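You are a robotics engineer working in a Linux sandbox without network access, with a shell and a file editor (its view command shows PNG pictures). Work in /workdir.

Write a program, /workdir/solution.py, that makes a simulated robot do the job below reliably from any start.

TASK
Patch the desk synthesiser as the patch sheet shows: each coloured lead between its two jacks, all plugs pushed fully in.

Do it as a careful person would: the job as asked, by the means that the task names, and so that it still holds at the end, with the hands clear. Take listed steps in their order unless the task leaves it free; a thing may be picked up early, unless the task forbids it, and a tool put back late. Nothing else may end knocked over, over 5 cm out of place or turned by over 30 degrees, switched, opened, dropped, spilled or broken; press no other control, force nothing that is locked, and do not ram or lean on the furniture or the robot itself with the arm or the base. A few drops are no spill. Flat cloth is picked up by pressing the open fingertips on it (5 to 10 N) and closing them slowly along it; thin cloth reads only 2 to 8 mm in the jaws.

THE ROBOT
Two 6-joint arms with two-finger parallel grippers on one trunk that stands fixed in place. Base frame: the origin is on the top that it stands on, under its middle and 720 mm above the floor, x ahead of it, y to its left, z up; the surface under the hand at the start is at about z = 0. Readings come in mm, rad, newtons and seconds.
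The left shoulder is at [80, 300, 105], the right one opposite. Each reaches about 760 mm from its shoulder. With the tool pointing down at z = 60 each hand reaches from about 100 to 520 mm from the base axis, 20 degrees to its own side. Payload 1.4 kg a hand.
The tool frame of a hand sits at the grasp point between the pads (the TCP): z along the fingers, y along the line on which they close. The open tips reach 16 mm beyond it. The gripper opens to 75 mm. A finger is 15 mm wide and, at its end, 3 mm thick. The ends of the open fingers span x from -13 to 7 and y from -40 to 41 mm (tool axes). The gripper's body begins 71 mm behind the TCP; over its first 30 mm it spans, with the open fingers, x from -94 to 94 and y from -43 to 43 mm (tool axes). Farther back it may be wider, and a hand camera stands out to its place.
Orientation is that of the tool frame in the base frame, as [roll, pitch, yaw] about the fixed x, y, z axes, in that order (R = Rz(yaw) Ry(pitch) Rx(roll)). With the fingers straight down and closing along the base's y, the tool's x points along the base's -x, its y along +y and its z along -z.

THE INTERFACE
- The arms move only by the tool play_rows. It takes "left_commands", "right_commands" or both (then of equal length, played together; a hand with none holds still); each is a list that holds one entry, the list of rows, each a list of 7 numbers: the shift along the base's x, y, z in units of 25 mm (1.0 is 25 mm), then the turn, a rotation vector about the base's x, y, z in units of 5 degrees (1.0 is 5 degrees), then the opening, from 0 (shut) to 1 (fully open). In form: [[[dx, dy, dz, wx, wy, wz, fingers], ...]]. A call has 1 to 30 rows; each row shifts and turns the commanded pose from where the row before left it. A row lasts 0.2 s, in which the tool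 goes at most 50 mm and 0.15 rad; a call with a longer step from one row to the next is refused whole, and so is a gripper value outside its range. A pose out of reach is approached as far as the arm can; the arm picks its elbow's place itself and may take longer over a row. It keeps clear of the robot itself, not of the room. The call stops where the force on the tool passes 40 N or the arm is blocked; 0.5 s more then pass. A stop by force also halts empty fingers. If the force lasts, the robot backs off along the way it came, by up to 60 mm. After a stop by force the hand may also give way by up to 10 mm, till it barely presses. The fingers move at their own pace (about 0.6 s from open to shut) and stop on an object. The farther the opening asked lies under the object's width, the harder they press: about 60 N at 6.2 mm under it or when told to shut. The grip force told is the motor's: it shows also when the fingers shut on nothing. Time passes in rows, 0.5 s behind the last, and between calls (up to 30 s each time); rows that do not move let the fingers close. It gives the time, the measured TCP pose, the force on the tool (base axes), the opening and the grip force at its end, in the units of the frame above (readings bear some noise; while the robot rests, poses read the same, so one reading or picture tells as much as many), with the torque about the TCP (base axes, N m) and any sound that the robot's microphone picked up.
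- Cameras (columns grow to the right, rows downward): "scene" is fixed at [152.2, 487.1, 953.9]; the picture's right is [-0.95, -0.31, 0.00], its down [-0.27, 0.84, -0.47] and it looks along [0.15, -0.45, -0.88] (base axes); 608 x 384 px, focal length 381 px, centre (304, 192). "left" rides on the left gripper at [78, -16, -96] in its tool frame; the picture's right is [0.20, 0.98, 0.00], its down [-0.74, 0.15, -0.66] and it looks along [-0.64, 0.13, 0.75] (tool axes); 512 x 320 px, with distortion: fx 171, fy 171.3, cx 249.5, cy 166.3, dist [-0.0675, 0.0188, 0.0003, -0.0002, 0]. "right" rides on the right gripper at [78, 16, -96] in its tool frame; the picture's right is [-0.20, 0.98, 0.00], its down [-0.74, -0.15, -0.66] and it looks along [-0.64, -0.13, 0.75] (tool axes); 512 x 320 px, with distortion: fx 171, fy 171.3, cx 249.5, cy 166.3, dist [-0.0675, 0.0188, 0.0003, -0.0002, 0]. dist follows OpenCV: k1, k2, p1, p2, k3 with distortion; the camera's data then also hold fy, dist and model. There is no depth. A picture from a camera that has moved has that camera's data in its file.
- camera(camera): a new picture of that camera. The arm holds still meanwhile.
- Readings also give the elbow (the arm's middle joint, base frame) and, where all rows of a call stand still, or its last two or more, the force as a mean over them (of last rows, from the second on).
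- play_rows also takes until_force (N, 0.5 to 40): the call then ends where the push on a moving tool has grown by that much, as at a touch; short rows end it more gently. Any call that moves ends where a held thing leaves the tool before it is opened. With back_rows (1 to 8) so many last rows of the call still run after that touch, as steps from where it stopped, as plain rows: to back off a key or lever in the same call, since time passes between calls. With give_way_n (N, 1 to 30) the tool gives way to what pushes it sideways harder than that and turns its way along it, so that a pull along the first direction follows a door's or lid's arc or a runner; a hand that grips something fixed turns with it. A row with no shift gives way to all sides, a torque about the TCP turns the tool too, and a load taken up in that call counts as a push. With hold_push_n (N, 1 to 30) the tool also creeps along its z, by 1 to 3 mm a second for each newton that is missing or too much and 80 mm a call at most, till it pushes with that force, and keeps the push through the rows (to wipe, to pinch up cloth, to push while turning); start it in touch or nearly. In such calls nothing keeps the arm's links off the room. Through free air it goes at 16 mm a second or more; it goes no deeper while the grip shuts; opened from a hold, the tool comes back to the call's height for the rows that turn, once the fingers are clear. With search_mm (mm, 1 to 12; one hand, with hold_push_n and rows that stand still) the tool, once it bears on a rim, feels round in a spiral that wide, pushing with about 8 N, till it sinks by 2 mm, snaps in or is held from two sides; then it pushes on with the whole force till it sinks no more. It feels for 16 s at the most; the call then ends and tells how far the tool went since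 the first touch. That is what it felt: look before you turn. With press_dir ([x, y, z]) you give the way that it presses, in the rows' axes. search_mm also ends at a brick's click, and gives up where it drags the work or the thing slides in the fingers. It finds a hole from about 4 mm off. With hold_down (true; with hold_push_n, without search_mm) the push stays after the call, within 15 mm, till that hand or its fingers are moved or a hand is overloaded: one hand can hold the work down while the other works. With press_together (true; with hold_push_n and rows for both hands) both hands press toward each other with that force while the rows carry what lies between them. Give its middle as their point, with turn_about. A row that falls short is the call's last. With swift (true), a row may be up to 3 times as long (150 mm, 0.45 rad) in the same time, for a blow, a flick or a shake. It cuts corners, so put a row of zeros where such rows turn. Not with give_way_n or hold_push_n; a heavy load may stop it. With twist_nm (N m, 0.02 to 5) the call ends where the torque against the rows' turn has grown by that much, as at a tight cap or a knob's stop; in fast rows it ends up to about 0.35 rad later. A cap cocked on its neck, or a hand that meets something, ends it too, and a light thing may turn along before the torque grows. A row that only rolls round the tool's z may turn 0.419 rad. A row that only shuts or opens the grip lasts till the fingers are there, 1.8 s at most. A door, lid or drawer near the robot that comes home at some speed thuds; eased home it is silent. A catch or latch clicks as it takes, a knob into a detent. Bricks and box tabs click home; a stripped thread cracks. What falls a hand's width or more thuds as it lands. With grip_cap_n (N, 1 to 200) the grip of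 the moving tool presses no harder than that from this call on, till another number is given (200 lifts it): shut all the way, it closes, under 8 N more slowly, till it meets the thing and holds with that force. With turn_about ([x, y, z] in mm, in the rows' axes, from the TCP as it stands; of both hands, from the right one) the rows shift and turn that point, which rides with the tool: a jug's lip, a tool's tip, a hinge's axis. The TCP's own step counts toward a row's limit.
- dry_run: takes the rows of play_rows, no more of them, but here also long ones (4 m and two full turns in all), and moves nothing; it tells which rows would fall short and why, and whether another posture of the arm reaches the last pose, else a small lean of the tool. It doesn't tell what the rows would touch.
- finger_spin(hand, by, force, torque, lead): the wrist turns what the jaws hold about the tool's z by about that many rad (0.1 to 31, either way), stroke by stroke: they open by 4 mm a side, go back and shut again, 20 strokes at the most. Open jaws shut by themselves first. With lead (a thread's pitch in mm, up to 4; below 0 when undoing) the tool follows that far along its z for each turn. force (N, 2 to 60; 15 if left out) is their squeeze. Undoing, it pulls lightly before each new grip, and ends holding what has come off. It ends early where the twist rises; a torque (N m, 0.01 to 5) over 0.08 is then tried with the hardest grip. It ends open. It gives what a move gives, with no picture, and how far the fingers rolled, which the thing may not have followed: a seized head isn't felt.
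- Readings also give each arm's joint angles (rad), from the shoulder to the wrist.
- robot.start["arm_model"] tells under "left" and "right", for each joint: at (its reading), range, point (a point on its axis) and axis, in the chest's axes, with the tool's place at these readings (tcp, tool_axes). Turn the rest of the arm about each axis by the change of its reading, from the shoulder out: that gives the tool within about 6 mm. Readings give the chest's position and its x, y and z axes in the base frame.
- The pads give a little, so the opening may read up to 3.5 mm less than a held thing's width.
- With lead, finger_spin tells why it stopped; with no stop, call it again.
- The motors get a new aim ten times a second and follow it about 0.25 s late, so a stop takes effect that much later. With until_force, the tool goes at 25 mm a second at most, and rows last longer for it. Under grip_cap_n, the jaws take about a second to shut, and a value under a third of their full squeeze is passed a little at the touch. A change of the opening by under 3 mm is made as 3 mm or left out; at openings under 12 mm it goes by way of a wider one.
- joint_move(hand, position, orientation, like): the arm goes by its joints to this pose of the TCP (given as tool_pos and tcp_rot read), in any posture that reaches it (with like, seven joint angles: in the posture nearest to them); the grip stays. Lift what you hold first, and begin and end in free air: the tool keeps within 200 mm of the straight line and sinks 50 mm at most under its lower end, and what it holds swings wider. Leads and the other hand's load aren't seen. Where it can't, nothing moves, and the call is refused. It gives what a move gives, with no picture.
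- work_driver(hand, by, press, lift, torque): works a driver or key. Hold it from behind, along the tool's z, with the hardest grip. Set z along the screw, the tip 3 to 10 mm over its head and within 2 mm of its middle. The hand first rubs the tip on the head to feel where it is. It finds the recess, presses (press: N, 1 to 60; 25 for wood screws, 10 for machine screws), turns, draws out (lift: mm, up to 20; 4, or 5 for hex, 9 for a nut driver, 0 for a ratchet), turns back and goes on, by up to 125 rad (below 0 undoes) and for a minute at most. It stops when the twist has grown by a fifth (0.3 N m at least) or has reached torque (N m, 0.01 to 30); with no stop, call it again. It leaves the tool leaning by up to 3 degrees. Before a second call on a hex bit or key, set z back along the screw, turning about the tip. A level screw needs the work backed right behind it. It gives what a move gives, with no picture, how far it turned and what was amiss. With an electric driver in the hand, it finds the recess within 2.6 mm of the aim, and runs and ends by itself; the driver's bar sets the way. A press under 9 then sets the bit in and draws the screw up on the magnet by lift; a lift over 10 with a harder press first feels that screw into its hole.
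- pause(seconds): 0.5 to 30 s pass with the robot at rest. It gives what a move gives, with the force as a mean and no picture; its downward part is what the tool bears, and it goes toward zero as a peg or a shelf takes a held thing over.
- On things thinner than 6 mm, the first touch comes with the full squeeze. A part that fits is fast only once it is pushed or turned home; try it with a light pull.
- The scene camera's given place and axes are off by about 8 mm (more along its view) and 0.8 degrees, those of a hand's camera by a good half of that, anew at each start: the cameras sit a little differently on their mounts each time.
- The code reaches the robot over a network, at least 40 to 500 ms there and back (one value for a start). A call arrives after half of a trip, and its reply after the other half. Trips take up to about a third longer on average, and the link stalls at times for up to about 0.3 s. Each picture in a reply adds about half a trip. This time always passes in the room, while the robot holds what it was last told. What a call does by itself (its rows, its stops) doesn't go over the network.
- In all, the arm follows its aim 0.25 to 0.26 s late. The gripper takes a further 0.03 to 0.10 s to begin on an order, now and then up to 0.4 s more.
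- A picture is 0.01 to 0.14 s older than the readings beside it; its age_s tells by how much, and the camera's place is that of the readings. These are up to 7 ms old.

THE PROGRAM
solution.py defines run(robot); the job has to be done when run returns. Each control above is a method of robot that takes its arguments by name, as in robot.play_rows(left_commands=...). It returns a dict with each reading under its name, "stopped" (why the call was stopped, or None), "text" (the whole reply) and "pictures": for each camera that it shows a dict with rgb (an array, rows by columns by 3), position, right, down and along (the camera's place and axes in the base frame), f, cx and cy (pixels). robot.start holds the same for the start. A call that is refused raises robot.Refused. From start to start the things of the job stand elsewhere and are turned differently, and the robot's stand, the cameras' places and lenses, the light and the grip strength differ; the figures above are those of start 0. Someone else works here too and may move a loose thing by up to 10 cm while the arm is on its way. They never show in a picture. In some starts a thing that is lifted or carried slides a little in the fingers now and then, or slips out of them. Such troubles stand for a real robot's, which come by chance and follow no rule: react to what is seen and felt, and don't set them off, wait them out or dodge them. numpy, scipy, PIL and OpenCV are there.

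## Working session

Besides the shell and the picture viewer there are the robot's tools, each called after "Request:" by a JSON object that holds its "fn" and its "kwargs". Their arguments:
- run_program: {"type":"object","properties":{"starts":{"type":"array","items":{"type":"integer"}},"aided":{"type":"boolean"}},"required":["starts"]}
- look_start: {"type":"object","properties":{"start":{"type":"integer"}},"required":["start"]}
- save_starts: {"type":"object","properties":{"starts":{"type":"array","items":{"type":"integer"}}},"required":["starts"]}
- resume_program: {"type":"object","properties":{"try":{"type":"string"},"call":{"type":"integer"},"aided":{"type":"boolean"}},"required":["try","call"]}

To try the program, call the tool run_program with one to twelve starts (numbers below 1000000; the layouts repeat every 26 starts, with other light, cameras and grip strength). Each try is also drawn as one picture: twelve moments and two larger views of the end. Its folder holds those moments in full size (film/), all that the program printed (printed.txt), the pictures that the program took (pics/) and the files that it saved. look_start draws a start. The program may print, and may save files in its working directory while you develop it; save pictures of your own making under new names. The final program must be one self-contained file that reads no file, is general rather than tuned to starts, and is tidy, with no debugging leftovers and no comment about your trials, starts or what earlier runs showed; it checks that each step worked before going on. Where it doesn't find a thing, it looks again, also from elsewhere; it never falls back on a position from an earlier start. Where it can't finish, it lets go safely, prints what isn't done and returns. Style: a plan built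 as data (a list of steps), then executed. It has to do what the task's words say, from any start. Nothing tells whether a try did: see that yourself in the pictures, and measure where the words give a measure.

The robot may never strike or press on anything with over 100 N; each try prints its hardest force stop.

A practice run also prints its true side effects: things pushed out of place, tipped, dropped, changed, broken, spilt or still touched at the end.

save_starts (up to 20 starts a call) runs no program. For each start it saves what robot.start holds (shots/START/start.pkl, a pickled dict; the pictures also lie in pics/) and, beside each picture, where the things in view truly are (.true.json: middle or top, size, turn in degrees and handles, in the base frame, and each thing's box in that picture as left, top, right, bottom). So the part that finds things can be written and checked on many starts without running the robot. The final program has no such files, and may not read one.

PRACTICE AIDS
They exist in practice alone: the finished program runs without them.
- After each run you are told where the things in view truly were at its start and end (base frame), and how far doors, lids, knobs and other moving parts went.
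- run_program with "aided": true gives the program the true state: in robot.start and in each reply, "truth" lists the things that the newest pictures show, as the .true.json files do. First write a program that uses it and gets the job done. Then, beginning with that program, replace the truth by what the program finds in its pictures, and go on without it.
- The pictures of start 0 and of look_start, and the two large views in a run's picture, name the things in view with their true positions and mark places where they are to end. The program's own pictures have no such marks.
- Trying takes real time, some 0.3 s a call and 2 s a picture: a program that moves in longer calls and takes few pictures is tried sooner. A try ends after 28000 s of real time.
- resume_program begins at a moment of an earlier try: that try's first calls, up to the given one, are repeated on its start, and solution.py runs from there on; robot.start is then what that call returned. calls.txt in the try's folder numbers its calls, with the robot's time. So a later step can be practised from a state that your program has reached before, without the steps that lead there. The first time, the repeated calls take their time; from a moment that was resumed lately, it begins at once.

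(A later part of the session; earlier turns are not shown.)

```bash
cd /workdir; cat src/20_panel.py src/30_fingers.py src/40_plugs.py src/45_sheet.py; cat lib.py mont.py
```

```text
# ---------------------------------------------------------------- the front panel and the sheet's diagram of it
# Frame of either print: origin under the middle of the row of jacks, x into it, y to the left, z up along it.

JACK_PITCH, JACK_HEIGHT = 32.0, 30.0
CASE_HALF_WIDTH, CASE_DEPTH, CASE_HEIGHT = 212.0, 135.0, 72.0
MODULES = (("SEQUENCER", ("PITCH", "GATE")), ("OSCILLATOR", ("PITCH", "RAMP", "PULSE")),
           ("FILTER", ("IN", "CUTOFF", "OUT")), ("ENVELOPE", ("GATE", "OUT")), ("AMPLIFIER", ("IN", "LEVEL")))
JACK_NAMES = [f"{module} {label}" for module, labels in MODULES for label in labels]
LABEL_SIZES = {"PITCH": (26, 6.3), "GATE": (26, 7), "RAMP": (26, 6.3), "PULSE": (25.7, 5.7), "IN": (10.5, 7.5),
               "CUTOFF": (26, 4.6), "OUT": (22.5, 7.6), "LEVEL": (26, 6)}
PRINT_HALF_WIDTH = 196

# Heights are counted from the row of jacks, sizes are (width, height), all in mm.
Print = namedtuple("Print", "top ink frame names_at name_sizes ring title")
PANEL = Print(58, 1, (-24.9, 25.9), -17.7, ((54.2, 6.2), (71.2, 8), (38.5, 8), (53.5, 7), (54, 7)), (8.8, 4, 130), None)
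SHEET = Print(106, -1, (-12, 41.4), 31.4, ((56, 6.3), (86.4, 9.5), (50, 9.5), (56, 7), (56, 7)), (14, 8, 200),
              ("PATCH SHEET:", 91, 60, (200, 20.5)))

Fit = namedtuple("Fit", "camera support information")


def jack_point(index):
    return np.array([0.0, (5.5 - index) * JACK_PITCH, JACK_HEIGHT])


@lru_cache(None)
def draw_print(kind, cell):
    """The lettering, frames and jack rings, drawn with square cells of the given size (mm)."""
    scale = 8
    canvas = Image.new("L", (2 * PRINT_HALF_WIDTH * scale, kind.top * scale))
    pen = ImageDraw.Draw(canvas)
    font = ImageFont.load_default(96)

    def box(y, z, size):
        column, row = (PRINT_HALF_WIDTH - y) * scale, (kind.top - JACK_HEIGHT - z) * scale
        return [round(column - size[0] * scale / 2), round(row - size[1] * scale / 2),
                round(column + size[0] * scale / 2) - 1, round(row + size[1] * scale / 2) - 1]

    def write(words, y, z, size):
        letters = Image.new("L", (900, 140))
        ImageDraw.Draw(letters).text((10, 10), words, 255, font, stroke_width=3)
        left, top, right, bottom = box(y, z, size)
        canvas.paste(letters.crop(letters.getbbox()).resize((right - left + 1, bottom - top + 1)), (left, top))

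    first = 0
    for (module, labels), name_size in zip(MODULES, kind.name_sizes):
        middle = jack_point(first + (len(labels) - 1) / 2)[1]
        frame_size = len(labels) * JACK_PITCH - 1.8, kind.frame[1] - kind.frame[0]
        pen.rounded_rectangle(box(middle, sum(kind.frame) / 2, frame_size), 12, None, 255, 6)
        write(module, middle, kind.names_at, name_size)
        for index, label in enumerate(labels, first):
            y = jack_point(index)[1]
            write(label, y, 17.3, LABEL_SIZES[label])
            pen.ellipse(box(y, 0, [kind.ring[0]] * 2), kind.ring[2])
            pen.ellipse(box(y, 0, [kind.ring[1]] * 2), 0)
        first += len(labels)
    if kind.title:
        write(*kind.title)
    size = (round(2 * PRINT_HALF_WIDTH / cell), round(kind.top / cell))
    return cv2.resize(np.asarray(canvas, np.float32) * kind.ink / 255, size, interpolation=cv2.INTER_AREA)


def print_grid(kind, cell, more_y=0, more_z=0):
    """The points that belong to the cells of draw_print, with a margin (mm)."""
    y = np.arange(PRINT_HALF_WIDTH + more_y - cell / 2, -PRINT_HALF_WIDTH - more_y, -cell)
    z = np.arange(kind.top + more_z - cell / 2, -more_z, -cell)
    return np.stack(np.broadcast_arrays(0.0, y[None, :], z[:, None]), -1)


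def detail(image, sigma):
    return blur(image, sigma) - blur(image, 2 * sigma + 2)


def slide_print(kind, view, camera, reach_y, reach_z):
    """Slides the print over the picture. Gives the best match and the camera's pose moved to suit it."""
    cell = 2
    seen, shown = view.sample(view.log_grey, carry(inverse(camera), print_grid(kind, cell, reach_y, reach_z)))
    seen = detail(seen, 0.8) * shown
    seen /= np.sqrt(blur(seen * seen, 4)) + 0.04
    scores = cv2.matchTemplate(seen, detail(draw_print(kind, cell), 0.8), cv2.TM_CCOEFF_NORMED)
    _, best, _, (column, row) = cv2.minMaxLoc(scores)
    return best, pose(None, (0, column * cell - reach_y, row * cell - reach_z)) @ camera


def fit_print(kind, view, camera):
    """Refines the camera's pose in the print's frame by laying the print over the picture.

    Parts that a hand or a lead hides match badly and get no weight. support is the share that matched.
    """
    start = camera
    prior = np.diag(np.repeat([15, 0.06], 3) ** -2.0)
    for sigma in (3.0, 2.0, 1.3, 0.9):
        cell = 2 if sigma > 2.5 else 1
        grid = print_grid(kind, cell)
        model = detail(draw_print(kind, cell), sigma / cell)
        slope_z, slope_y = (-slope / cell for slope in np.gradient(model))
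        window = (3 + 1.5 * sigma) / cell
        model_power = blur(model * model, window) + 1e-4
        for _ in range(6):
            local = carry(inverse(camera), grid)
            seen, shown = view.sample(view.log_grey, local)
            seen = detail(seen, sigma / cell)
            shared, power = blur(seen * model, window), blur(seen * seen, window) + 1e-4
            match = shared / np.sqrt(model_power * power)
            gain = shared / model_power
            trust = ramp(match, 0.35, 0.7) ** 2 * (blur(shown.astype(np.float32), 2) > 0.98)
            sight = grid - camera[:3, 3]
            pixel_area = np.linalg.norm(sight, axis=-1) * local[..., 2] ** 2 / abs(camera[0, 3]) / view.focal[0] ** 2
            weight = trust / (power * (1.05 - match ** 2)) * cell ** 2 / (30 * (sigma ** 2 + pixel_area))
            along = np.stack([-(slope_y * sight[..., 1] + slope_z * sight[..., 2]) / sight[..., 0],
                              slope_y, slope_z], -1) * gain[..., None]
            along = along @ camera[:3, :3]
            jacobian = np.concatenate([along, np.cross(local, along)], -1).reshape(-1, 6)
            weighted = jacobian * weight.reshape(-1, 1)
            information = weighted.T @ jacobian
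            pull = weighted.T @ (seen - gain * model).ravel() - prior @ twist_of(inverse(start) @ camera)
            camera = camera @ nudge(np.linalg.solve(information + prior, pull))
    return Fit(camera, float((trust * model_power).sum() / model_power.sum()), information)


def search_print(kind, view, camera, place, reach, turn, tilt):
    """Finds a print within reach (mm), turn and tilt (degrees) of the place it is thought at, or gives None."""
    slide = 2 * round(reach / 2) + 10, 2 * round(2 * tilt + reach * abs(place[0, 2]) / 2) + 10

    def attempt(depth, yaw, roll):
        moved = pose(Rotation.from_euler("xz", [roll, yaw], degrees=True).as_matrix(), (depth, 0, 0))
        return *slide_print(kind, view, moved @ inverse(place) @ camera, *slide), depth, yaw, roll

    def spread(half, step):
        return np.arange(-round(half / step), round(half / step) + 1) * step

    ranked = sorted((attempt(depth, yaw, roll) for depth in spread(reach, 12) for yaw in spread(turn, 4)
                     for roll in spread(tilt, 3)), key=lambda found: -found[0])
    for _, _, depth, yaw, roll in ranked[:4]:
        finer = (attempt(depth + more, yaw + swing, roll + rock)
                 for more in (-5, 0, 5) for swing in (-2, 0, 2) for rock in (-1.5, 0, 1.5))
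        fit = fit_print(kind, view, max(finer, key=lambda found: found[0])[1])
        if fit.support > 0.33:
            return fit
    return None
# ---------------------------------------------------------------- the fingers in their own camera

FULL_OPENING = 75.0


def fingertip(side, opening):
    """The corner of a finger's end that its camera sees outermost (tool frame)."""
    return np.array([5.5, side * (opening / 2 + 1.4), 15.5])


def find_fingertip(view, mount, side, opening):
    """The pixel of a fingertip that stands dark against something bright, or None."""
    zoom, reach = 4, 22
    tip = fingertip(side, opening)
    guess, beyond = view.project(carry(inverse(mount), [tip, tip + (0, -side * 1.5, 10)]))
    outward = unit(beyond - guess)
    corner = np.round(guess).astype(int) - reach
    patch = view.rgb[corner[1]:corner[1] + 2 * reach, corner[0]:corner[0] + 2 * reach].max(-1).astype(np.float32)
    dark, bright = np.percentile(patch, (3, 70))
    if bright < 2 * dark + 30:
        return None
    patch = cv2.resize(patch, None, fx=zoom, fy=zoom, interpolation=cv2.INTER_CUBIC)
    labels, _ = ndimage.label(patch < dark + 0.55 * (bright - dark))
    finger = labels == 1 + np.argmax(np.bincount(labels.ravel())[1:])
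    pixels = (np.argwhere(finger)[:, ::-1] + 0.5) / zoom - 0.5 + corner
    along = pixels @ outward
    end = pixels[along > along.max() - 2.5].mean(0)
    end += outward * (along.max() - end @ outward)
    return end if np.abs(end - guess).max() < reach - 3 else None
# ---------------------------------------------------------------- plugs in a picture
# Plug frame: origin in the middle of the plug, x toward the pin's tip.

HUES = {"red": (-30, 9.5), "orange": (9.5, 29), "yellow": (29, 80), "green": (88, 168), "blue": (180, 262)}
PLUG_RADIUS, PLUG_SHOULDER, PLUG_TIP = 6.0, 11.5, 25.5
PLUG_PROFILE = ((-60, 2), (-25.5, 2), (-25, 2.5), (-13.5, 4), (-13, PLUG_RADIUS), (PLUG_SHOULDER, PLUG_RADIUS))
ALONG, ACROSS = np.meshgrid(np.arange(-42.0, 33), np.arange(-11.0, 12))

DISC = cv2.getStructuringElement(cv2.MORPH_ELLIPSE, (7, 7))

Plug = namedtuple("Plug", "colour place score clutter")


def hue_and_strength(rgb, white):
    """Hue (degrees), chroma and saturation, with the given colour taken as neutral."""
    balanced = (rgb * (white.mean() / white)).astype(np.float32)
    hue = (cv2.cvtColor(balanced, cv2.COLOR_RGB2HSV)[..., 0] + 60) % 360 - 60
    chroma = np.ptp(balanced, axis=-1)
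    return hue, chroma, chroma / (balanced.max(-1) + 8)


def colour_maps(view):
    """For each lead's colour, how surely (0 to 1) each pixel has it. The desk near the camera counts as neutral."""
    rgb = blur(view.rgb.astype(np.float32), 0.6)
    near = rgb[:len(rgb) * 2 // 5].reshape(-1, 3) + 1
    plain = near[(np.ptp(near, axis=1) < 0.4 * near.max(1)) & (near.max(1) < 190)]
    white = np.median(plain[plain.sum(1) >= np.median(plain.sum(1))], 0) if len(plain) > 500 else np.ones(3)
    hue, chroma, strength = hue_and_strength(rgb, white)
    maps = {}
    for colour, (low, high) in HUES.items():
        faint, full = (0.33, 0.62) if high < 90 else (0.14, 0.4)
        inside = ramp(np.minimum(hue - low, high - hue), -2.5, 2.5)
        share = chroma / (cv2.dilate(chroma * inside, DISC) + 1)
        maps[colour] = inside * np.minimum(ramp(strength, faint, full), ramp(share, 0.2, 0.62))
    return maps


@lru_cache(None)
def plug_outline(slant, pixel):
    """The plug's silhouette on the plane through its axis, and each cell's weight.

    slant is the cotangent of the angle between the axis and the line of sight, pixel a pixel's size (mm).
    """
    stations = np.arange(-60, PLUG_SHOULDER + 0.1, 0.5)
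    radii = np.interp(stations, *np.transpose(PLUG_PROFILE))
    stretch = math.hypot(1, slant)
    along = (ALONG[..., None] - stations) / (radii * slant + 0.3)
    across = ACROSS[..., None] / (radii + 0.3)
    reach = np.hypot(along, across) + 1e-6
    slope = np.hypot(along * stretch / (radii * slant + 0.3), across / (radii + 0.3)) / reach + 1e-6
    gap = ((reach - 1) / slope).min(-1)
    weight = (gap < 3 + pixel) * np.clip((ALONG + 36 + 3 * slant) / 14, 0, 1)
    return 1 / (1 + np.exp(np.clip(gap / (0.35 * pixel), -30, 30))), weight


def plug_match(view, image, hidden, place):
    """How well (up to 1) a colour's map shows a plug's outline at a place in the camera's frame.

    The second figure also asks that the body is thicker than a cord and that the lead ends there.
    """
    centre, axis = place[:3, 3], place[:3, 0]
    sight = unit(centre)
    side = np.cross(axis, sight)
    sine = max(np.linalg.norm(side), 0.3)
    pixel = np.linalg.norm(centre) * sight[2] ** 1.3 / view.focal[0] if sight[2] > 0.2 else 3
    model, weight = plug_outline(round(20 * math.sqrt(1 - sine ** 2) / sine) / 20, max(round(4 * pixel), 2) / 4)
    points = centre + ALONG[..., None] * axis + ACROSS[..., None] * unit(side)
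    seen, shown = view.sample(image, points)
    seen = seen * shown
    covered = view.sample(hidden, points)[0]
    weight = weight * (1 - 0.7 * covered)
    weight = (weight / weight.sum()).ravel()
    model_part, seen_part = model.ravel() - weight @ model.ravel(), seen.ravel() - weight @ seen.ravel()
    match = weight @ (model_part * seen_part) / math.sqrt(weight @ model_part ** 2 * (weight @ seen_part ** 2 + 0.01))
    body = (seen + covered * model)[2:-2, (ALONG[0] > -11) & (ALONG[0] < 9)].sum(0).mean()
    beyond = seen[3:-3, ALONG[0] > PLUG_SHOULDER].sum(0).min()
    return match, match - 0.3 * beyond / max(body, 5) - 0.04 * max(10 - body, 0)


def lying(x, y, heading):
    """The place of a plug that lies on the desk."""
    angle = math.radians(heading)
    return pose([[math.cos(angle), -math.sin(angle), 0], [math.sin(angle), math.cos(angle), 0], [0, 0, 1]],
                (x, y, PLUG_RADIUS))


def climb(score, start, steps):
    """The values near the start that give the highest score."""
    start, steps = np.array(start, float), np.array(steps, float)
    best = minimize(lambda scaled: -score(start + scaled * steps), np.zeros(len(start)), method="Nelder-Mead",
                    options={"initial_simplex": np.vstack([np.zeros(len(start)), np.eye(len(start))]) - 0.25,
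                             "xatol": 0.08, "fatol": 1e-3, "maxfev": 120})
    return start + best.x * steps


class PlugPicture:
    """A picture, sorted by the leads' colours."""

    def __init__(self, view):
        self.view, self.maps = view, colour_maps(view)
        self.coloured = np.minimum(sum(self.maps.values()), 1)
        self.others = {colour: np.maximum(self.coloured - image, 0) for colour, image in self.maps.items()}

    def match(self, colour, place):
        return plug_match(self.view, self.maps[colour], self.others[colour], place)

    def fit(self, colour, placing, start, steps, doubt=np.inf):
        """The values of placing(values), a place in the camera's frame, that suit the picture, and their score."""
        def score(values):
            return self.match(colour, placing(values))[0] - 0.003 * np.sum(((values - start) / doubt) ** 2)

        values = climb(score, start, steps)
        return values, self.match(colour, placing(values))[1]

    def fit_lying(self, colour, camera, guess):
        """The plug that lies near a guess (x, y, heading), with how much cord is on and beside it."""
        to_camera = inverse(camera)
        values, score = self.fit(colour, lambda values: to_camera @ lying(*values), np.array(guess), (3, 3, 8))
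        local = to_camera @ lying(*values)
        beside = np.stack(np.broadcast_arrays(np.arange(-18.0, 8)[:, None], np.r_[-19:-10, 11:20], 0.0), -1)
        above = np.stack(np.broadcast_arrays(np.arange(-16.0, 20)[:, None], np.arange(-5.0, 6), 5.0), -1)
        clutter = (self.view.sample(self.coloured, carry(local, beside))[0].mean()
                   + 2 * self.view.sample(self.others[colour], carry(local, above))[0].mean())
        return Plug(colour, lying(*values), score, float(clutter))

    def cords(self, camera, points):
        """How much each point of a grid on the desk is covered by leads. Unseen points count as a little covered."""
        covered, shown = self.view.sample(self.coloured, carry(inverse(camera), points))
        return np.where(shown, covered, 0.05)

    def find(self, camera, colours, middle, reach):
        """The plugs of the given colours that lie on the desk within reach (mm) of a place, best first."""
        cell, to_camera = 2.0, inverse(camera)
        steps = np.arange(-reach - 20, reach + 20, cell)
        desk = np.stack(np.broadcast_arrays(middle[0] + steps[:, None], middle[1] + steps, PLUG_RADIUS), -1)
        near = np.linalg.norm(desk - camera[:3, 3], axis=-1) < min(430, 3.2 * camera[2, 3])
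        near &= np.linalg.norm(desk[..., :2] - middle[:2], axis=-1) < reach
        plugs = []
        for colour in colours:
            top, shown = self.view.sample(self.maps[colour], carry(to_camera, desk))
            thick = (blur(top * shown, 4.5 / cell) - 1.1 * blur(top * shown, 14 / cell)) * near
            peaks = np.argwhere((thick == ndimage.maximum_filter(thick, 7)) & (thick > 0.2))
            for peak in sorted(peaks, key=lambda peak: -thick[tuple(peak)])[:12]:
                guesses = [(*carry(lying(*desk[tuple(peak)][:2], heading), (ahead, 0, 0))[:2], heading)
                           for heading in range(-180, 180, 15) for ahead in (-4, 4)]
                scores = [self.match(colour, to_camera @ lying(*guess))[0] for guess in guesses]
                if max(scores) > 0.5:
                    ranked = [guesses[index] for index in np.argsort(scores)[::-1]]
                    turned = next(guess for guess in ranked if abs(wrap(guess[2] - ranked[0][2])) > 90)
                    plugs += [self.fit_lying(colour, camera, guess) for guess in (ranked[0], turned)]
        kept = []
        for plug in sorted(plugs, key=lambda plug: -plug.score):
            if plug.score > 0.65 and all(apart(plug.place, other.place) > (11 if plug.colour == other.colour else 7)
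                                         for other in kept):
                kept.append(plug)
        return kept
# ---------------------------------------------------------------- the patch sheet

SHEET_LEAN, SHEET_BEHIND, DIAGRAM_UP = 28.0, 190.0, 193.0
UNUSED = "unused"


def usual_sheet(panel):
    """Where to start looking for the diagram: on a sheet that leans behind the case, facing the robot."""
    lean = Rotation.from_euler("y", SHEET_LEAN, degrees=True).as_matrix()
    return pose(lean, carry(panel, (SHEET_BEHIND, 0, 0))) @ pose(None, (0, 0, DIAGRAM_UP))


def read_diagram(view, camera):
    """For each jack of the diagram the colour of its dot, UNUSED, or None where that isn't clear."""
    rgb = view.rgb.astype(np.float32) + 3
    patch = np.stack(np.broadcast_arrays(0.0, np.arange(-2.0, 3)[:, None], np.arange(-2.0, 3)), -1)
    readings = []
    for index in range(len(JACK_NAMES)):
        samples = [view.sample(rgb, carry(inverse(camera), jack_point(index) + offset + patch * size))
                   for offset, size in (((0, 0, 0), 1), ((0, 10.5, 3), 0.4), ((0, -10.5, 3), 0.4))]
        dot, left, right = (np.median(values, (0, 1)) for values, _ in samples)
        paper = (left + right) / 2
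        hue, _, strength = (value.item() for value in hue_and_strength(dot[None, None], paper))
        if not all(shown.all() for _, shown in samples) or abs(math.log(left.sum() / right.sum())) > 0.4:
            readings.append(None)
        elif strength > 0.33:
            readings.append(next((colour for colour, (low, high) in HUES.items() if low < hue < high), None))
        else:
            readings.append(UNUSED if strength < 0.15 and dot.sum() > 0.75 * paper.sum() else None)
    return readings


def agreed_patch(readings):
    """The two jacks of each colour, once the readings agree on every jack. Else None."""
    jacks = {}
    for index, votes in enumerate(zip(*readings)):
        ranked = Counter(vote for vote in votes if vote).most_common() + [(None, 0)] * 2
        if ranked[0][1] < ranked[1][1] + 2:
            return None
        jacks.setdefault(ranked[0][0], []).append(index)
    jacks.pop(UNUSED, None)
    return jacks if jacks and all(len(pair) == 2 for pair in jacks.values()) else None
import glob, time
for f in sorted(glob.glob('/workdir/src/*.py')): exec(compile(open(f).read(),f,'exec'))
from mont import *
import sys,pickle,cv2,numpy as np
def mont(ims,cols):
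    h=max(i.shape[0] for i in ims);w=max(i.shape[1] for i in ims)
    rows=(len(ims)+cols-1)//cols
    o=np.zeros((rows*h,cols*w,3),np.uint8)
    for k,i in enumerate(ims):
        if i.ndim==2: i=np.dstack([i]*3)
        o[k//cols*h:k//cols*h+i.shape[0],k%cols*w:k%cols*w+i.shape[1]]=i
    return o
def save(p,im): cv2.imwrite(p,im[...,::-1] if im.ndim==3 else im)
def start(s): return pickle.load(open(f'/workdir/shots/{s}/start.pkl','rb'))
def log(run): 
    import glob
    return pickle.load(open(glob.glob(f'/workdir/runs/{run}*/log.pkl')[0],'rb'))
def pics(L): return [(i,k['camera'],r['pictures'][k['camera']]) for i,(n,k,r) in enumerate(L) if n=='camera']
def up(p,f=1,crop=None):
    im=p['rgb'][::-1,::-1]
    if crop: im=im[crop[1]:crop[3],crop[0]:crop[2]]
    return cv2.resize(im,None,fx=f,fy=f,interpolation=cv2.INTER_CUBIC)
```

Request:
{"fn": "run_program", "kwargs": {"starts": [0], "aided": true}}

```text
start 0: the program ran to its end; ended at 1034 s after 596 calls; force stops 0; side effects: none; picture: runs/013_start0/film.png
truly, at the start (base frame, mm): red patch lead middle [404.0, 390.0, 3.0]; red plug middle [526.0, 368.0, 6.0], turned -109.0 degrees; red plug middle [513.0, 330.0, 6.0], turned -109.0 degrees; yellow patch lead middle [208.0, -318.0, 3.0]; yellow plug middle [323.0, -272.0, 6.0], turned -77.0 degrees; yellow plug middle [332.0, -311.0, 6.0], turned -77.0 degrees; blue patch lead middle [254.0, 314.0, 3.0]; blue plug middle [377.0, 295.0, 6.0], turned -108.0 degrees; blue plug middle [364.0, 257.0, 6.0], turned -108.0 degrees; green patch lead middle [388.0, -374.0, 3.0]; green plug middle [483.0, -293.0, 6.0], turned -59.0 degrees; green plug middle [503.0, -327.0, 6.0], turned -59.0 degrees; orange patch lead middle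 [345.0, -401.0, 4.0]; orange plug middle [469.0, -415.0, 6.0], turned -127.0 degrees; orange plug middle [446.0, -447.0, 6.0], turned -127.0 degrees; diffuser block middle [400.0, 523.0, 53.0], turned -90.0 degrees
truly, at the end (base frame, mm): red patch lead middle [231.0, 157.0, 15.0]; red plug middle [344.0, 115.0, 30.0], turned -94.0 degrees; red plug middle [348.0, 179.0, 30.0], turned -93.0 degrees; yellow patch lead middle [241.0, 41.0, 16.0]; yellow plug middle [325.0, -75.0, 30.0], turned -96.0 degrees; yellow plug middle [339.0, 147.0, 29.0], turned -92.0 degrees; blue patch lead middle [224.0, 59.0, 14.0]; blue plug middle [342.0, 83.0, 30.0], turned -93.0 degrees; blue plug middle [338.0, 19.0, 30.0], turned -94.0 degrees; green patch lead middle [214.0, -88.0, 22.0]; green plug middle [328.0, -45.0, 30.0], turned 90.0 degrees; green plug middle [328.0, -140.0, 30.0], turned -94.0 degrees; orange patch lead middle [210.0, -143.0, 16.0]; orange plug middle [325.0, -109.0, 30.0], turned -92.0 degrees; orange plug middle [326.0, -172.0, 30.0], turned -94.0 degrees; diffuser block middle [400.0, 523.0, 53.0], turned -90.0 degrees
 hold [ 1.44 -0.44] 0.87 10.6
[530] aimed [0 0] [-3.24  0.1   0.08]
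[531] push 7 [4.01 0.06 3.55] [-7.9 -1.3  0.6] 
[532] push 11 [ 5.33 -0.45  3.8 ] [-13.5  -1.    0.7] 
[533] push 14 [ 6.14 -0.77  4.2 ] [-16.8   0.1   1.8] 
[534] push 17 [ 6.86 -0.94  4.64] [-18.8  -0.8   0.5] 
[535] push 20 [ 7.69 -1.36  4.82] [-22.2   1.9   2.9] 
[537] eased [-4.24  2.03  0.19] [1.2 1.3 0.1]
[539] aimed [0.  1.8] [-4.68 -0.41  1.62]
[540] push 7 [ 4.11 -0.26  5.04] [-8.   0.8  0.8] 
[541] push 11 [ 5.83 -0.85  5.34] [-14.2  -0.1   1.2] 
[542] push 14 [ 6.49 -1.14  5.66] [-16.    0.6   2.9] 
[543] push 17 [ 7.29 -1.47  6.  ] [-19.5  -1.    3.1] 
[544] push 20 [ 8.12 -1.86  6.29] [-23.1  -1.2   4.4] 
[546] eased [-4.17 -0.42  0.75] [0.  0.2 0.2]
[549] aimed [ 0.  -1.8] [-4.14 -0.01 -1.27]
[550] push 7 [ 4.29 -0.47  1.55] [-8.5 -1.6  1.2] 
[551] push 11 [ 5.49 -0.62  1.82] [-13.7   0.2   2.7] 
[552] push 14 [ 6.06 -1.02  1.94] [-16.1  -1.1   1.1] 
[553] push 17 [ 6.95 -1.25  2.25] [-19.6   0.8   2. ] 
[554] push 20 [ 7.87 -1.95  2.56] [-25.3   0.8   2.8] 
[556] eased [-6.    1.17 -3.14] [0.8 1.1 1.2]
[560] aimed [1.8 0. ] [-3.36  2.22  0.13]
[561] push 7 [4.26 2.06 2.58] [-8.3  0.4  0. ] 
[562] push 11 [5.7  1.91 2.55] [-14.4  -0.1   1.5] 
[563] push 14 [6.53 1.41 3.09] [-16.4   0.1   1.4] 
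[564] push 17 [7.56 1.43 3.17] [-19.8  -0.2   0.3] 
[565] push 20 [8.77 0.86 3.5 ] [-22.1   1.3   1.3] 
[567] eased [-4.21  0.63 -0.91] [0.3 0.6 0.2]
[568] aimed [-1.8  0. ] [-4.6  -1.56  0.57]
[569] push 7 [ 4.42 -1.42  3.94] [-9.  -0.2  1.8] 
[570] push 11 [ 5.78 -2.19  4.64] [-16.4  -1.6   3.5] 
[571] push 14 [ 6.48 -2.59  5.14] [-17.7   1.1   4.3] 
[572] push 17 [ 7.29 -3.03  5.37] [-20.3   1.3   3.8] 
[573] push 20 [ 8.1  -3.34  5.6 ] [-23.4   1.2   7.1] 
[575] eased [-4.89 -2.27 -1.12] [1.2 0.1 0.3]
[577] aimed [1.8 2.8] [-4.64  1.21  2.87]
[578] push 7 [4.49 3.01 6.02] [-8.9 -1.3  0.5] 
[579] push 11 [6.   2.42 6.48] [-13.5   0.3   0.9] 
[580] push 14 [6.91 1.94 6.38] [-17.1  -1.    0.7] 
[581] push 17 [7.74 1.6  6.82] [-19.5   1.    1.5] 
[582] push 20 [8.6  1.38 7.35] [-21.7   0.9   0.6] 
[584] eased [-4.63  0.74  0.59] [ 1.3  0.4 -0.3]
[586] aimed [-1.8 -2.8] [-4.55 -1.56 -2.57]
[587] push 7 [ 8.83 -2.43 -0.14] [-6.4 -1.1 -2.2] 
[588] push 11 [13.25 -2.98  0.07] [-11.8  -0.7   0.6] 
[589] push 14 [15.55 -3.45  0.36] [-15.3   0.1  -1.6] 
[590] eased [11.66 -1.78 -1.12] [-1.9  0.5  0.6]
[593] seating 9 [ 5.87 -0.6 ] 0.96
The synthesiser is patched.
calls 597 real 1979 s cpu 79
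```

View /workdir/runs/013_start0/film.png

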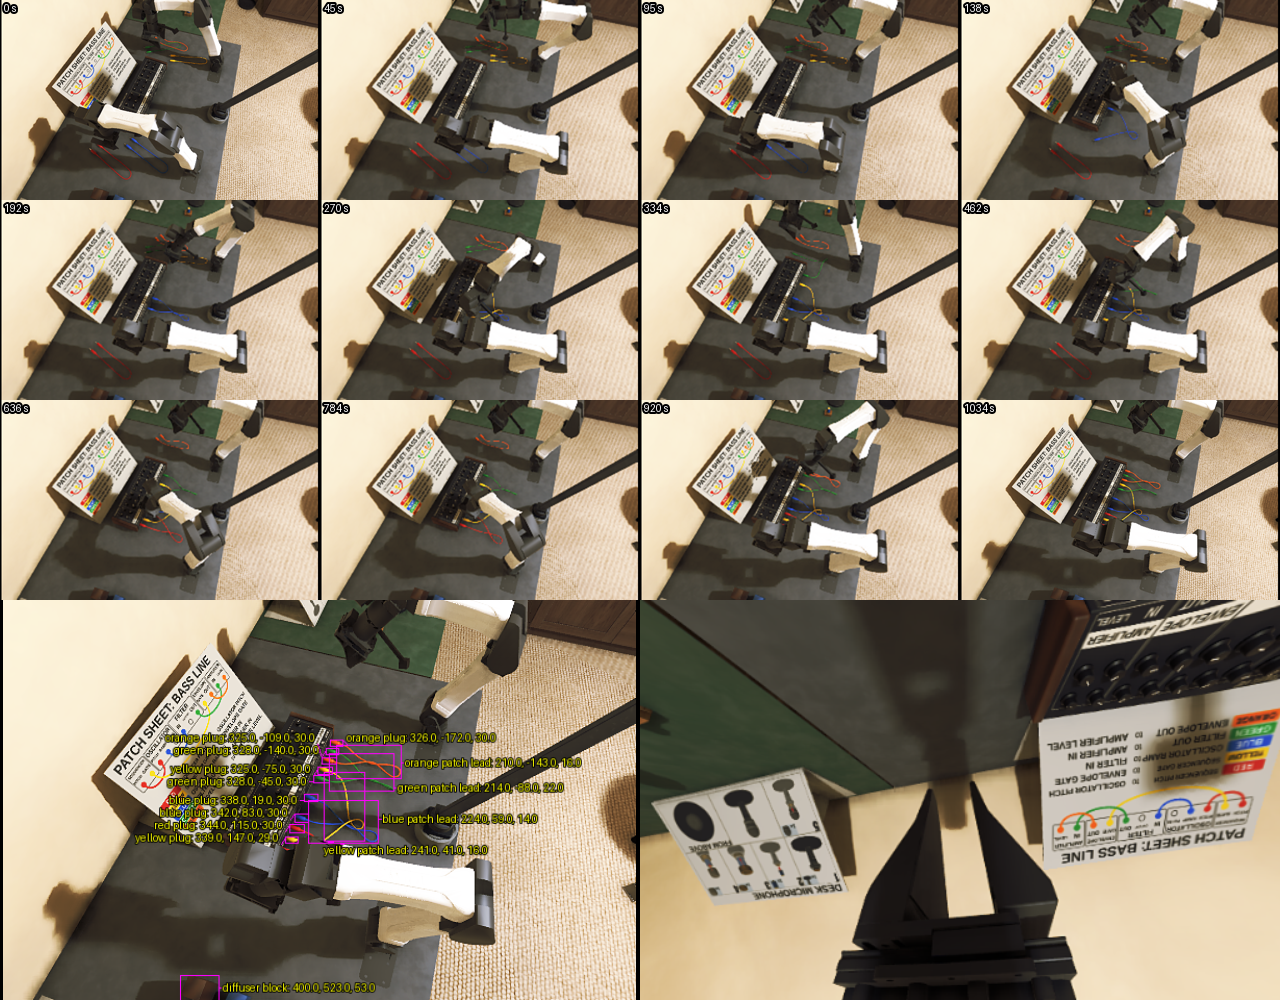

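```bash
cd /workdir; ls runs/013_start0; grep -v "push \|eased" runs/013_start0/printed.txt | cut -c1-200
```

```text
calls.txt
film
film.png
log.pkl
pics
printed.txt
solution.py
[0] STEP park the left arm
[2] STEP park the right arm
[3] STEP measure the left fingers
[7] STEP measure the left arm
[9] left cal 0.99 0.34 [361.22  13.04   0.     0.     0.    -1.61]
[11] left cal 0.75 1.1 [354.89   6.5    0.     0.     0.    -3.22]
[13] left cal 0.86 1.1 [354.46   6.9    0.     0.     0.    -3.23]
[15] left cal 0.74 1.34 [354.76   5.35   0.     0.     0.    -3.32]
[17] left cal 0.98 1.18 [353.75   5.7    0.     0.     0.    -3.65]
[17] STEP measure the right fingers
[23] STEP measure the right arm
[25] right cal 0.98 1.17 [349.41   3.8    0.     0.     0.    -3.79]
[27] right cal 0.78 1.15 [347.63   2.3    0.     0.     0.    -3.81]
[29] right cal 0.73 1.15 [347.12   1.83   0.     0.     0.    -3.88]
[31] right cal 0.74 1.22 [347.59   2.51   0.     0.     0.    -3.82]
[33] right cal 0.97 1.26 [347.78   2.43   0.     0.     0.    -3.68]
[33] STEP read the sheet
[33] sheet 0.75 ryrbubugyo??
[33] sheet 0.78 ryrbubugyogo
[33] sheet 0.69 ryrbubugyogo
[33] STEP look over the desk
[36] right sees y0.96/0.00(322,-272,12) o0.95/0.00(468,-416,-37) y0.95/0.04(330,-311,12) g0.95/0.00(480,-295,30) g0.94/0.01(501,-330,30) o0.68/0.02(412,-426,-17)
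[38] right sees g0.96/0.00(481,-295,30) o0.95/0.00(467,-416,-37) o0.95/0.00(443,-448,-36) g0.95/0.00(501,-330,30)
[41] left sees r0.96/0.01(530,366,-18) r0.95/0.00(515,329,-18) b0.94/0.00(377,292,-19) b0.94/0.00(364,254,-19) y0.77/0.36(261,531,-104)
[41] STEP blue lead into OSCILLATOR RAMP
[41] take blue [377.2  292.71] -19.2 left (False, 28.0, 0) True
[43] left sees b0.93/0.00(376,292,-19) b0.92/0.00(364,254,-19)
[45] touch 5 4.2 -0.83 [-2.4  1.1  6.2] [1.15 1.57 5.78]
[46] down 0.82 0.0 [ 9.03 -0.96 -0.8 ] [0.64 0.05 1.44] -0.83
[49] touch 5 4.27 -0.73 [-2.1  0.   3.7] [1.31 0.18 4.47]
[50] down 0.77 0.0 [-1.32 -1.66 -0.73] [-0.05 -0.61  0.1 ] -0.73
[56] hold [ 2.09 -0.05] 0.65 10.4
[58] aimed [0 0] [-3.62 -0.42 -0.46]
[65] seating 3 [ 0.27 -0.08] 0.9
[65] STEP blue lead into FILTER IN
[67] left sees b0.95/0.00(351,249,32)
[67] take blue [351.99 249.1 ] 32.79 left (False, 28.0, 0) True
[69] left sees b0.93/0.00(350,249,33)
[71] touch 5 3.83 -1.18 [-2.2 -0.7  5.7] [2.19 0.18 4.03]
[72] down 0.89 0.06 [-0.19 -1.34 -1.17] [ 0.32 -0.2   0.48] -1.18
[78] hold [ 0.78 -0.15] 0.78 10.2
[82] aimed [0 0] [-3.57  0.62 -0.54]
[89] seating 5 [ 0.87 -0.02] 0.88
[89] STEP yellow lead into ENVELOPE GATE
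[89] take yellow [ 322.32 -272.62] 12.52 right (False, 28.0, 0) True
[93] right sees y0.97/0.00(321,-271,12) y0.96/0.17(329,-309,12)
[95] touch 5 4.25 -0.77 [-2.4  0.1  7.4] [ 1.84 -0.04  7.48]
[96] down 0.96 0.0 [-2.31  1.91 -0.75] [-0.35 -0.25 -0.39] -0.77
[102] hold [ 0.12 -0.71] 0.87 10.2
[105] aimed [0 0] [-4.58 -0.05 -0.44]
[113] aimed [0.  1.8] [-3.8   0.17  2.3 ]
[124] aimed [ 0.  -1.8] [-3.81 -0.5  -1.51]
[130] seating 8 [ 6.21 -0.41] 0.96
[130] STEP yellow lead into SEQUENCER GATE
[132] right sees y0.95/0.03(326,-302,-43)
[132] take yellow [ 326.1  -302.26] -43.26 right (False, 28.0, 0) True
[134] right sees y0.96/0.01(326,-303,-43)
[136] touch 5 4.42 -0.59 [-2.  -0.2  4.3] [ 1.11 -1.43  6.59]
[137] down 0.93 0.13 [ 0.12  0.35 -0.58] [0.21 0.21 0.43] -0.59
[144] hold [ 0.85 -0.63] 0.88 10.4
[146] aimed [0 0] [-4.26 -0.53  0.09]
[152] seating 1 [ 6.25 -1.  ] 0.96
[152] STEP green lead into AMPLIFIER IN
[152] take green [ 501.4  -330.08] 30.58 right (False, 28.0, 0) True
[154] right sees g0.95/0.00(480,-293,31) g0.94/0.00(501,-328,30)
[156] touch 5 5.04 0.02 [-1.6  0.4  5. ] [ 3.3 -0.1  7.9]
[157] down 0.82 0.0 [ 3.18 -1.41  0.04] [0.07 0.07 0.01] 0.02
[160] touch 5 5.63 0.57 [-0.3  0.5  0.6] [2.28 0.02 3.39]
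[161] down 0.85 0.0 [0.71 0.47 0.63] [ 0.09 -0.11 -0.28] 0.57
[167] hold [ 1.84 -0.26] 0.86 10.4
[171] aimed [0 0] [-3.37  0.54  0.47]
[178] seating 10 [ 0.15 -0.03] 0.96
[178] STEP green lead into FILTER OUT
[180] right sees g0.95/0.00(440,-290,-9)
[180] take green [ 440.92 -290.87] -9.57 right (False, 28.0, 0) True
[182] right sees g0.96/0.00(441,-290,-9)
[184] touch 5 5.1 0.04 [-1.7  0.2  4.3] [ 3.85 -0.67  6.93]
[185] down 0.95 0.0 [-0.64  0.13  0.1 ] [-0.68 -0.12 -0.77] 0.04
[191] hold [-0.21 -0.83] 0.89 10.6
[193] aimed [0 0] [-4.02 -0.3  -0.32]
[202] aimed [0.  1.8] [-4.3   0.4   2.15]
[211] aimed [ 0.  -1.8] [-3.99  0.   -1.33]
[222] aimed [1.8 0. ] [-4.19  0.68  0.04]
[233] aimed [-1.8  0. ] [-3.99 -2.85 -0.02]
[244] aimed [1.8 2.8] [-3.36  1.98  3.9 ]
[255] aimed [-1.8 -2.8] [-4.76 -1.79 -2.28]
[261] seating 7 [ 6.   -0.75] 0.95
[261] STEP red lead into SEQUENCER PITCH
[261] take red [515.42 329.12] -18.21 left (False, 28.0, 0) True
[265] left sees r0.97/0.00(528,366,-19) r0.96/0.00(514,328,-19)
[267] touch 5 4.7 -0.33 [-0.7  1.3  5.5] [1.6  1.85 6.34]
[268] down 0.9 0.02 [ 0.24 -0.87 -0.3 ] [0.31 0.32 0.41] -0.33
[274] hold [0.6  0.63] 0.83 10.6
[276] aimed [0 0] [-2.94 -0.48 -0.01]
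[282] aimed [0.  1.8] [-5.23  0.16  2.4 ]
[288] aimed [ 0.  -1.8] [-3.81 -0.39 -1.6 ]
[296] aimed [1.8 0. ] [-3.07  1.52  0.73]
[301] aimed [-1.8  0. ] [-5.95 -2.25  0.03]
[308] aimed [1.8 2.8] [-3.84  2.3   3.04]
[314] aimed [-1.8 -2.8] [-3.56 -2.32 -2.49]
[322] aimed [-1.8  2.8] [-3.51 -2.14  3.78]
[328] aimed [ 1.8 -2.8] [-4.5   1.76 -2.44]
[335] seating 0 [ 0.55 -0.12] 0.96
[335] STEP red lead into OSCILLATOR PITCH
[337] left sees r0.85/0.01(442,354,16)
[337] take red [442.43 354.62] 16.18 left (False, 28.0, 0) True
[339] left sees r0.97/0.01(441,355,16)
[341] touch 5 4.76 -0.26 [-2.1 -0.6  5.3] [0.51 0.16 6.75]
[342] down 0.95 0.04 [-1.38 -0.08 -0.24] [ 0.25 -0.24  0.27] -0.26
[348] hold [-0.45  0.62] 0.82 10.2
[352] aimed [0 0] [-3.73 -0.32 -0.71]
[360] aimed [0.  1.8] [-4.35 -0.12  1.2 ]
[371] aimed [ 0.  -1.8] [-4.03  0.47 -4.15]
[382] aimed [1.8 0. ] [-3.27  0.63  0.77]
[390] aimed [-1.8  0. ] [-4.95 -2.29 -0.46]
[401] aimed [1.8 2.8] [-3.96  1.18  2.69]
[411] aimed [-1.8 -2.8] [-3.95 -2.09 -3.35]
[419] aimed [-1.8  2.8] [-3.17 -1.44  2.95]
[430] aimed [ 1.8 -2.8] [-3.81  2.06 -3.63]
[439] aimed [0.  4.2] [-4.45 -0.13  4.44]
[450] aimed [ 0.  -4.2] [-4.21  0.59 -5.74]
[460] lay [225.75 130.53] -3.68
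[467] left sees r0.96/0.02(230,116,-68)
[467] take red [230.31 116.57] -68.44 left (False, 28.0, 0) True
[469] left sees r0.96/0.01(229,117,-68)
[472] touch 10 7.28 -2.71 [-3.   2.7 13.3] [ 1.46  2.29 11.04]
[473] down 0.88 0.12 [-2.11  0.06 -2.72] [ 0.05 -0.54  0.  ] -2.71
[479] hold [1.75 0.08] 0.78 10.2
[482] aimed [0 0] [-3.46 -0.01  0.46]
[489] seating 2 [0.78 0.09] 0.96
[489] STEP orange lead into AMPLIFIER LEVEL
[489] take orange [ 443.95 -448.56] -36.98 right (False, 28.0, 0) True
[493] right sees o0.97/0.01(464,-417,-28) o0.96/0.01(443,-450,-36)
[495] touch 5 5.38 0.37 [-1.1  0.9  5.2] [ 4.33 -1.03  8.69]
[496] down 0.95 0.0 [-1.31 -1.3   0.38] [ 0.14 -0.35  0.49] 0.37
[502] hold [ 0.58 -0.24] 0.86 10.2
[506] aimed [0 0] [-3.72 -0.71 -0.07]
[513] seating 11 [ 0.68 -0.04] 0.96
[513] STEP orange lead into ENVELOPE OUT
[515] right sees
[517] right sees o0.95/0.00(335,-345,-62)
[517] take orange [ 335.08 -345.35] -62.12 right (False, 28.0, 0) True
[519] right sees o0.96/0.01(334,-345,-62)
[521] touch 5 4.66 -0.37 [-0.4 -0.9  3.9] [ 4.43 -2.03  4.63]
[522] down 0.95 0.0 [ 0.09  0.4  -0.34] [ 0.36 -0.06  0.4 ] -0.37
[528] hold [ 1.44 -0.44] 0.87 10.6
[530] aimed [0 0] [-3.24  0.1   0.08]
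[539] aimed [0.  1.8] [-4.68 -0.41  1.62]
[549] aimed [ 0.  -1.8] [-4.14 -0.01 -1.27]
[560] aimed [1.8 0. ] [-3.36  2.22  0.13]
[568] aimed [-1.8  0. ] [-4.6  -1.56  0.57]
[577] aimed [1.8 2.8] [-4.64  1.21  2.87]
[586] aimed [-1.8 -2.8] [-4.55 -1.56 -2.57]
[593] seating 9 [ 5.87 -0.6 ] 0.96
The synthesiser is patched.
calls 597 real 1979 s cpu 79
```

```bash
cd /workdir; grep "hold \|aimed\|push \|eased\|seating\|STEP .* lead" runs/013_start0/printed.txt | cut -c1-120 | sed -n 1,112p
```

```text
[41] STEP blue lead into OSCILLATOR RAMP
[56] hold [ 2.09 -0.05] 0.65 10.4
[58] aimed [0 0] [-3.62 -0.42 -0.46]
[59] push 7 [6.6  0.67 0.92] [-6.5  1.1 -2.4] 
[60] push 11 [9.72 0.42 1.44] [-9.9  0.   0.2] 
[61] push 14 [14.58  0.44  1.65] [-14.5   1.7  -1.6] snap
[62] eased [11.88  0.97  0.33] [-3.5 -0.4  3. ]
[65] seating 3 [ 0.27 -0.08] 0.9
[65] STEP blue lead into FILTER IN
[78] hold [ 0.78 -0.15] 0.78 10.2
[82] aimed [0 0] [-3.57  0.62 -0.54]
[83] push 7 [6.36 0.55 1.84] [-6.7  2.  -1. ] 
[84] push 11 [9.48 0.72 2.16] [-12.4   2.9  -1. ] 
[85] push 14 [15.17  0.71  2.43] [-14.1   2.7  -0.9] snap
[86] eased [12.03  0.69  1.49] [-1.4  0.4 -0.5]
[89] seating 5 [ 0.87 -0.02] 0.88
[89] STEP yellow lead into ENVELOPE GATE
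[102] hold [ 0.12 -0.71] 0.87 10.2
[105] aimed [0 0] [-4.58 -0.05 -0.44]
[106] push 7 [6.11 1.15 5.65] [-7.   0.3  0. ] 
[107] push 11 [7.46 0.13 5.69] [-14.1  -0.8  -1.4] 
[108] push 14 [ 8.37 -0.21  6.12] [-16.4  -0.4   1.2] 
[109] push 17 [ 9.29 -0.53  6.4 ] [-19.4   0.3   1.6] 
[110] push 20 [10.1  -0.98  6.62] [-21.7   0.2   1.8] 
[112] eased [-3.14  0.61  2.3 ] [1.8 1.  0.3]
[113] aimed [0.  1.8] [-3.8   0.17  2.3 ]
[114] push 7 [5.95 0.66 6.94] [-6.3 -0.2  0.2] 
[115] push 11 [ 7.59 -0.07  7.29] [-13.2   0.6   1.4] 
[116] push 14 [ 8.73 -0.61  7.44] [-16.9   1.6   1.5] 
[117] push 17 [ 9.3  -0.89  7.74] [-20.3   0.4   2.1] 
[118] push 20 [10.09 -1.35  7.79] [-22.9  -0.1   2.4] 
[120] eased [-5.56  1.04  1.63] [1.6 0.3 0. ]
[124] aimed [ 0.  -1.8] [-3.81 -0.5  -1.51]
[125] push 7 [ 6.07 -0.81  2.05] [-8.9 -0.7  0.2] 
[126] push 11 [16.16 -2.83  0.22] [-11.2  -1.1   0. ] 
[127] eased [13.06 -1.47 -0.8 ] [-1.1 -0.5  0.9]
[130] seating 8 [ 6.21 -0.41] 0.96
[130] STEP yellow lead into SEQUENCER GATE
[144] hold [ 0.85 -0.63] 0.88 10.4
[146] aimed [0 0] [-4.26 -0.53  0.09]
[147] push 7 [ 6.75 -2.95  2.49] [-6.   3.4 -1.4] 
[148] push 11 [16.81 -4.81 -0.07] [-11.3  -2.1  -1. ] 
[149] eased [12.43 -2.05 -0.22] [-0.2  3.   1.9]
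[152] seating 1 [ 6.25 -1.  ] 0.96
[152] STEP green lead into AMPLIFIER IN
[167] hold [ 1.84 -0.26] 0.86 10.4
[171] aimed [0 0] [-3.37  0.54  0.47]
[172] push 7 [ 8.04 -1.56  1.9 ] [-5.7 -0.3 -0.8] 
[173] push 11 [11.08 -2.62  2.38] [-12.2   0.1   0.3] 
[174] push 14 [16.2  -2.64  2.82] [-15.2  -0.5   0.6] snap
[175] eased [12.76 -1.25  1.  ] [-2.5 -1.4  0.1]
[178] seating 10 [ 0.15 -0.03] 0.96
[178] STEP green lead into FILTER OUT
[191] hold [-0.21 -0.83] 0.89 10.6
[193] aimed [0 0] [-4.02 -0.3  -0.32]
[194] push 7 [ 6.11 -1.36  4.44] [-8.3 -0.1  0.5] 
[195] push 11 [ 7.31 -1.99  4.62] [-12.9  -1.1   0.8] 
[196] push 14 [ 8.2  -2.18  4.94] [-18.2  -0.3   2.2] 
[197] push 17 [ 9.01 -2.69  5.2 ] [-20.4   0.3   2.2] 
[198] push 20 [ 9.95 -3.32  5.4 ] [-25.2  -1.5   3.4] 
[200] eased [-3.75 -1.66 -4.6 ] [ 1.5  1.6 -0.4]
[202] aimed [0.  1.8] [-4.3   0.4   2.15]
[203] push 7 [6.08 1.14 9.1 ] [-9.1  0.3  0.1] 
[204] push 11 [7.52 0.3  9.46] [-13.6  -0.9   0.5] 
[205] push 14 [8.35 0.3  9.62] [-16.9   0.   -0.5] 
[206] push 17 [ 9.59 -0.5   9.77] [-22.8  -1.6   2.2] 
[207] push 20 [10.32 -0.79  9.97] [-24.    1.5   1.5] 
[209] eased [-2.96  0.89  4.24] [0.8 0.3 0.3]
[211] aimed [ 0.  -1.8] [-3.99  0.   -1.33]
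[212] push 7 [5.89 0.52 2.05] [-8.8 -0.7 -0.8] 
[213] push 11 [ 7.29 -0.34  2.41] [-12.8   0.    1.8] 
[214] push 14 [ 8.32 -0.45  2.26] [-17.1  -0.9   1.3] 
[215] push 17 [ 9.26 -1.12  2.65] [-18.5   0.5   2.7] 
[216] push 20 [10.14 -1.36  3.36] [-23.3   0.3   1.3] 
[218] eased [-5.51 -3.11 -4.45] [0.8 0.4 0.7]
[222] aimed [1.8 0. ] [-4.19  0.68  0.04]
[223] push 7 [6.09 1.9  4.65] [-6.9 -0.1  0.7] 
[224] push 11 [7.81 0.94 4.93] [-15.    0.    0.7] 
[225] push 14 [8.46 0.74 5.15] [-16.7  -0.8   1.6] 
[226] push 17 [9.59 0.09 5.4 ] [-19.5   0.6   2.2] 
[227] push 20 [10.31 -0.04  5.77] [-22.5  -0.3   1.6] 
[229] eased [-4.82  4.15 -1.29] [0.9 0.  0. ]
[233] aimed [-1.8  0. ] [-3.99 -2.85 -0.02]
[234] push 7 [ 6.12 -1.59  5.05] [-7.2  1.2  0.9] 
[235] push 11 [ 7.71 -2.25  5.44] [-12.2   0.2   1.5] 
[236] push 14 [ 8.63 -2.67  5.85] [-16.9   0.5   0.3] 
[237] push 17 [ 9.66 -3.33  5.81] [-20.6  -0.8   0.3] 
[238] push 20 [10.56 -3.49  6.34] [-21.5   0.3   2.6] 
[240] eased [-3.12 -1.42 -0.96] [ 1.3  1.  -0.8]
[244] aimed [1.8 2.8] [-3.36  1.98  3.9 ]
[245] push 7 [6.01 1.89 6.94] [-7.5 -0.9  0.2] 
[246] push 11 [7.68 1.43 7.33] [-12.1  -0.1   0.5] 
[247] push 14 [8.92 0.69 7.5 ] [-17.3   0.6   1.7] 
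[248] push 17 [9.76 0.2  7.7 ] [-19.9  -1.1   0. ] 
[249] push 20 [10.48 -0.01  8.01] [-22.2   1.1   2.2] 
[251] eased [-4.35  1.45  1.47] [1.4 1.1 0.3]
[255] aimed [-1.8 -2.8] [-4.76 -1.79 -2.28]
[256] push 7 [10.78 -3.3  -0.13] [-5.5 -0.4 -1.1] 
[257] push 11 [16.99 -4.09 -0.22] [-12.5   0.    0.5] 
[258] eased [12.65 -2.42 -0.9 ] [0.4 0.7 0.3]
[261] seating 7 [ 6.   -0.75] 0.95
[261] STEP red lead into SEQUENCER PITCH
[274] hold [0.6  0.63] 0.83 10.6
[276] aimed [0 0] [-2.94 -0.48 -0.01]
[277] push 7 [ 3.37 -0.24  3.29] [-7.3 -0.1 -0.7] 
[278] push 11 [ 4.22 -0.75  3.59] [-13.2   0.7   0.4] 
[280] eased [-3.93  0.68  0.71] [ 0.7  1.3 -0.8]
[282] aimed [0.  1.8] [-5.23  0.16  2.4 ]
[283] push 7 [ 3.44 -0.88  7.82] [-8.7  0.7  0.7] 
[284] push 11 [ 4.51 -1.27  8.35] [-15.1   1.    1.3] 
[286] eased [-5.88  3.03  0.77] [ 1.3 -0.2  0.3]
[288] aimed [ 0.  -1.8] [-3.81 -0.39 -1.6 ]
```

```bash
cd /workdir; sed -n 1,12p runs/013_start0/calls.txt | cut -c1-250; ls runs/013_start0/pics | wc -l; ls -la --time-style=full-iso runs/013_start0/pics | head -8
```

```text
1 1.3 s play_rows
2 3.6 s play_rows
3 5.9 s play_rows
4 8.4 s play_rows
5 8.6 s camera
6 10.2 s play_rows
7 10.4 s camera
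8 13.0 s play_rows
9 13.2 s camera
10 25.1 s play_rows
11 25.3 s camera
12 28.5 s play_rows
168
total 19940
drwxr-xr-x 2 agent agent   4096 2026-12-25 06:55:31.030173781 +0000 .
drwxr-xr-x 4 agent agent   4096 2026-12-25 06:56:16.086617916 +0000 ..
-rw-r--r-- 1 agent agent    275 1970-01-01 00:00:00.000000000 +0000 000_left.json
-rw-r--r-- 1 agent agent 286787 1970-01-01 00:00:00.000000000 +0000 000_left.png
-rw-r--r-- 1 agent agent    277 1970-01-01 00:00:00.000000000 +0000 000_right.json
-rw-r--r-- 1 agent agent 213147 1970-01-01 00:00:00.000000000 +0000 000_right.png
-rw-r--r-- 1 agent agent    195 1970-01-01 00:00:00.000000000 +0000 000_scene.json
```

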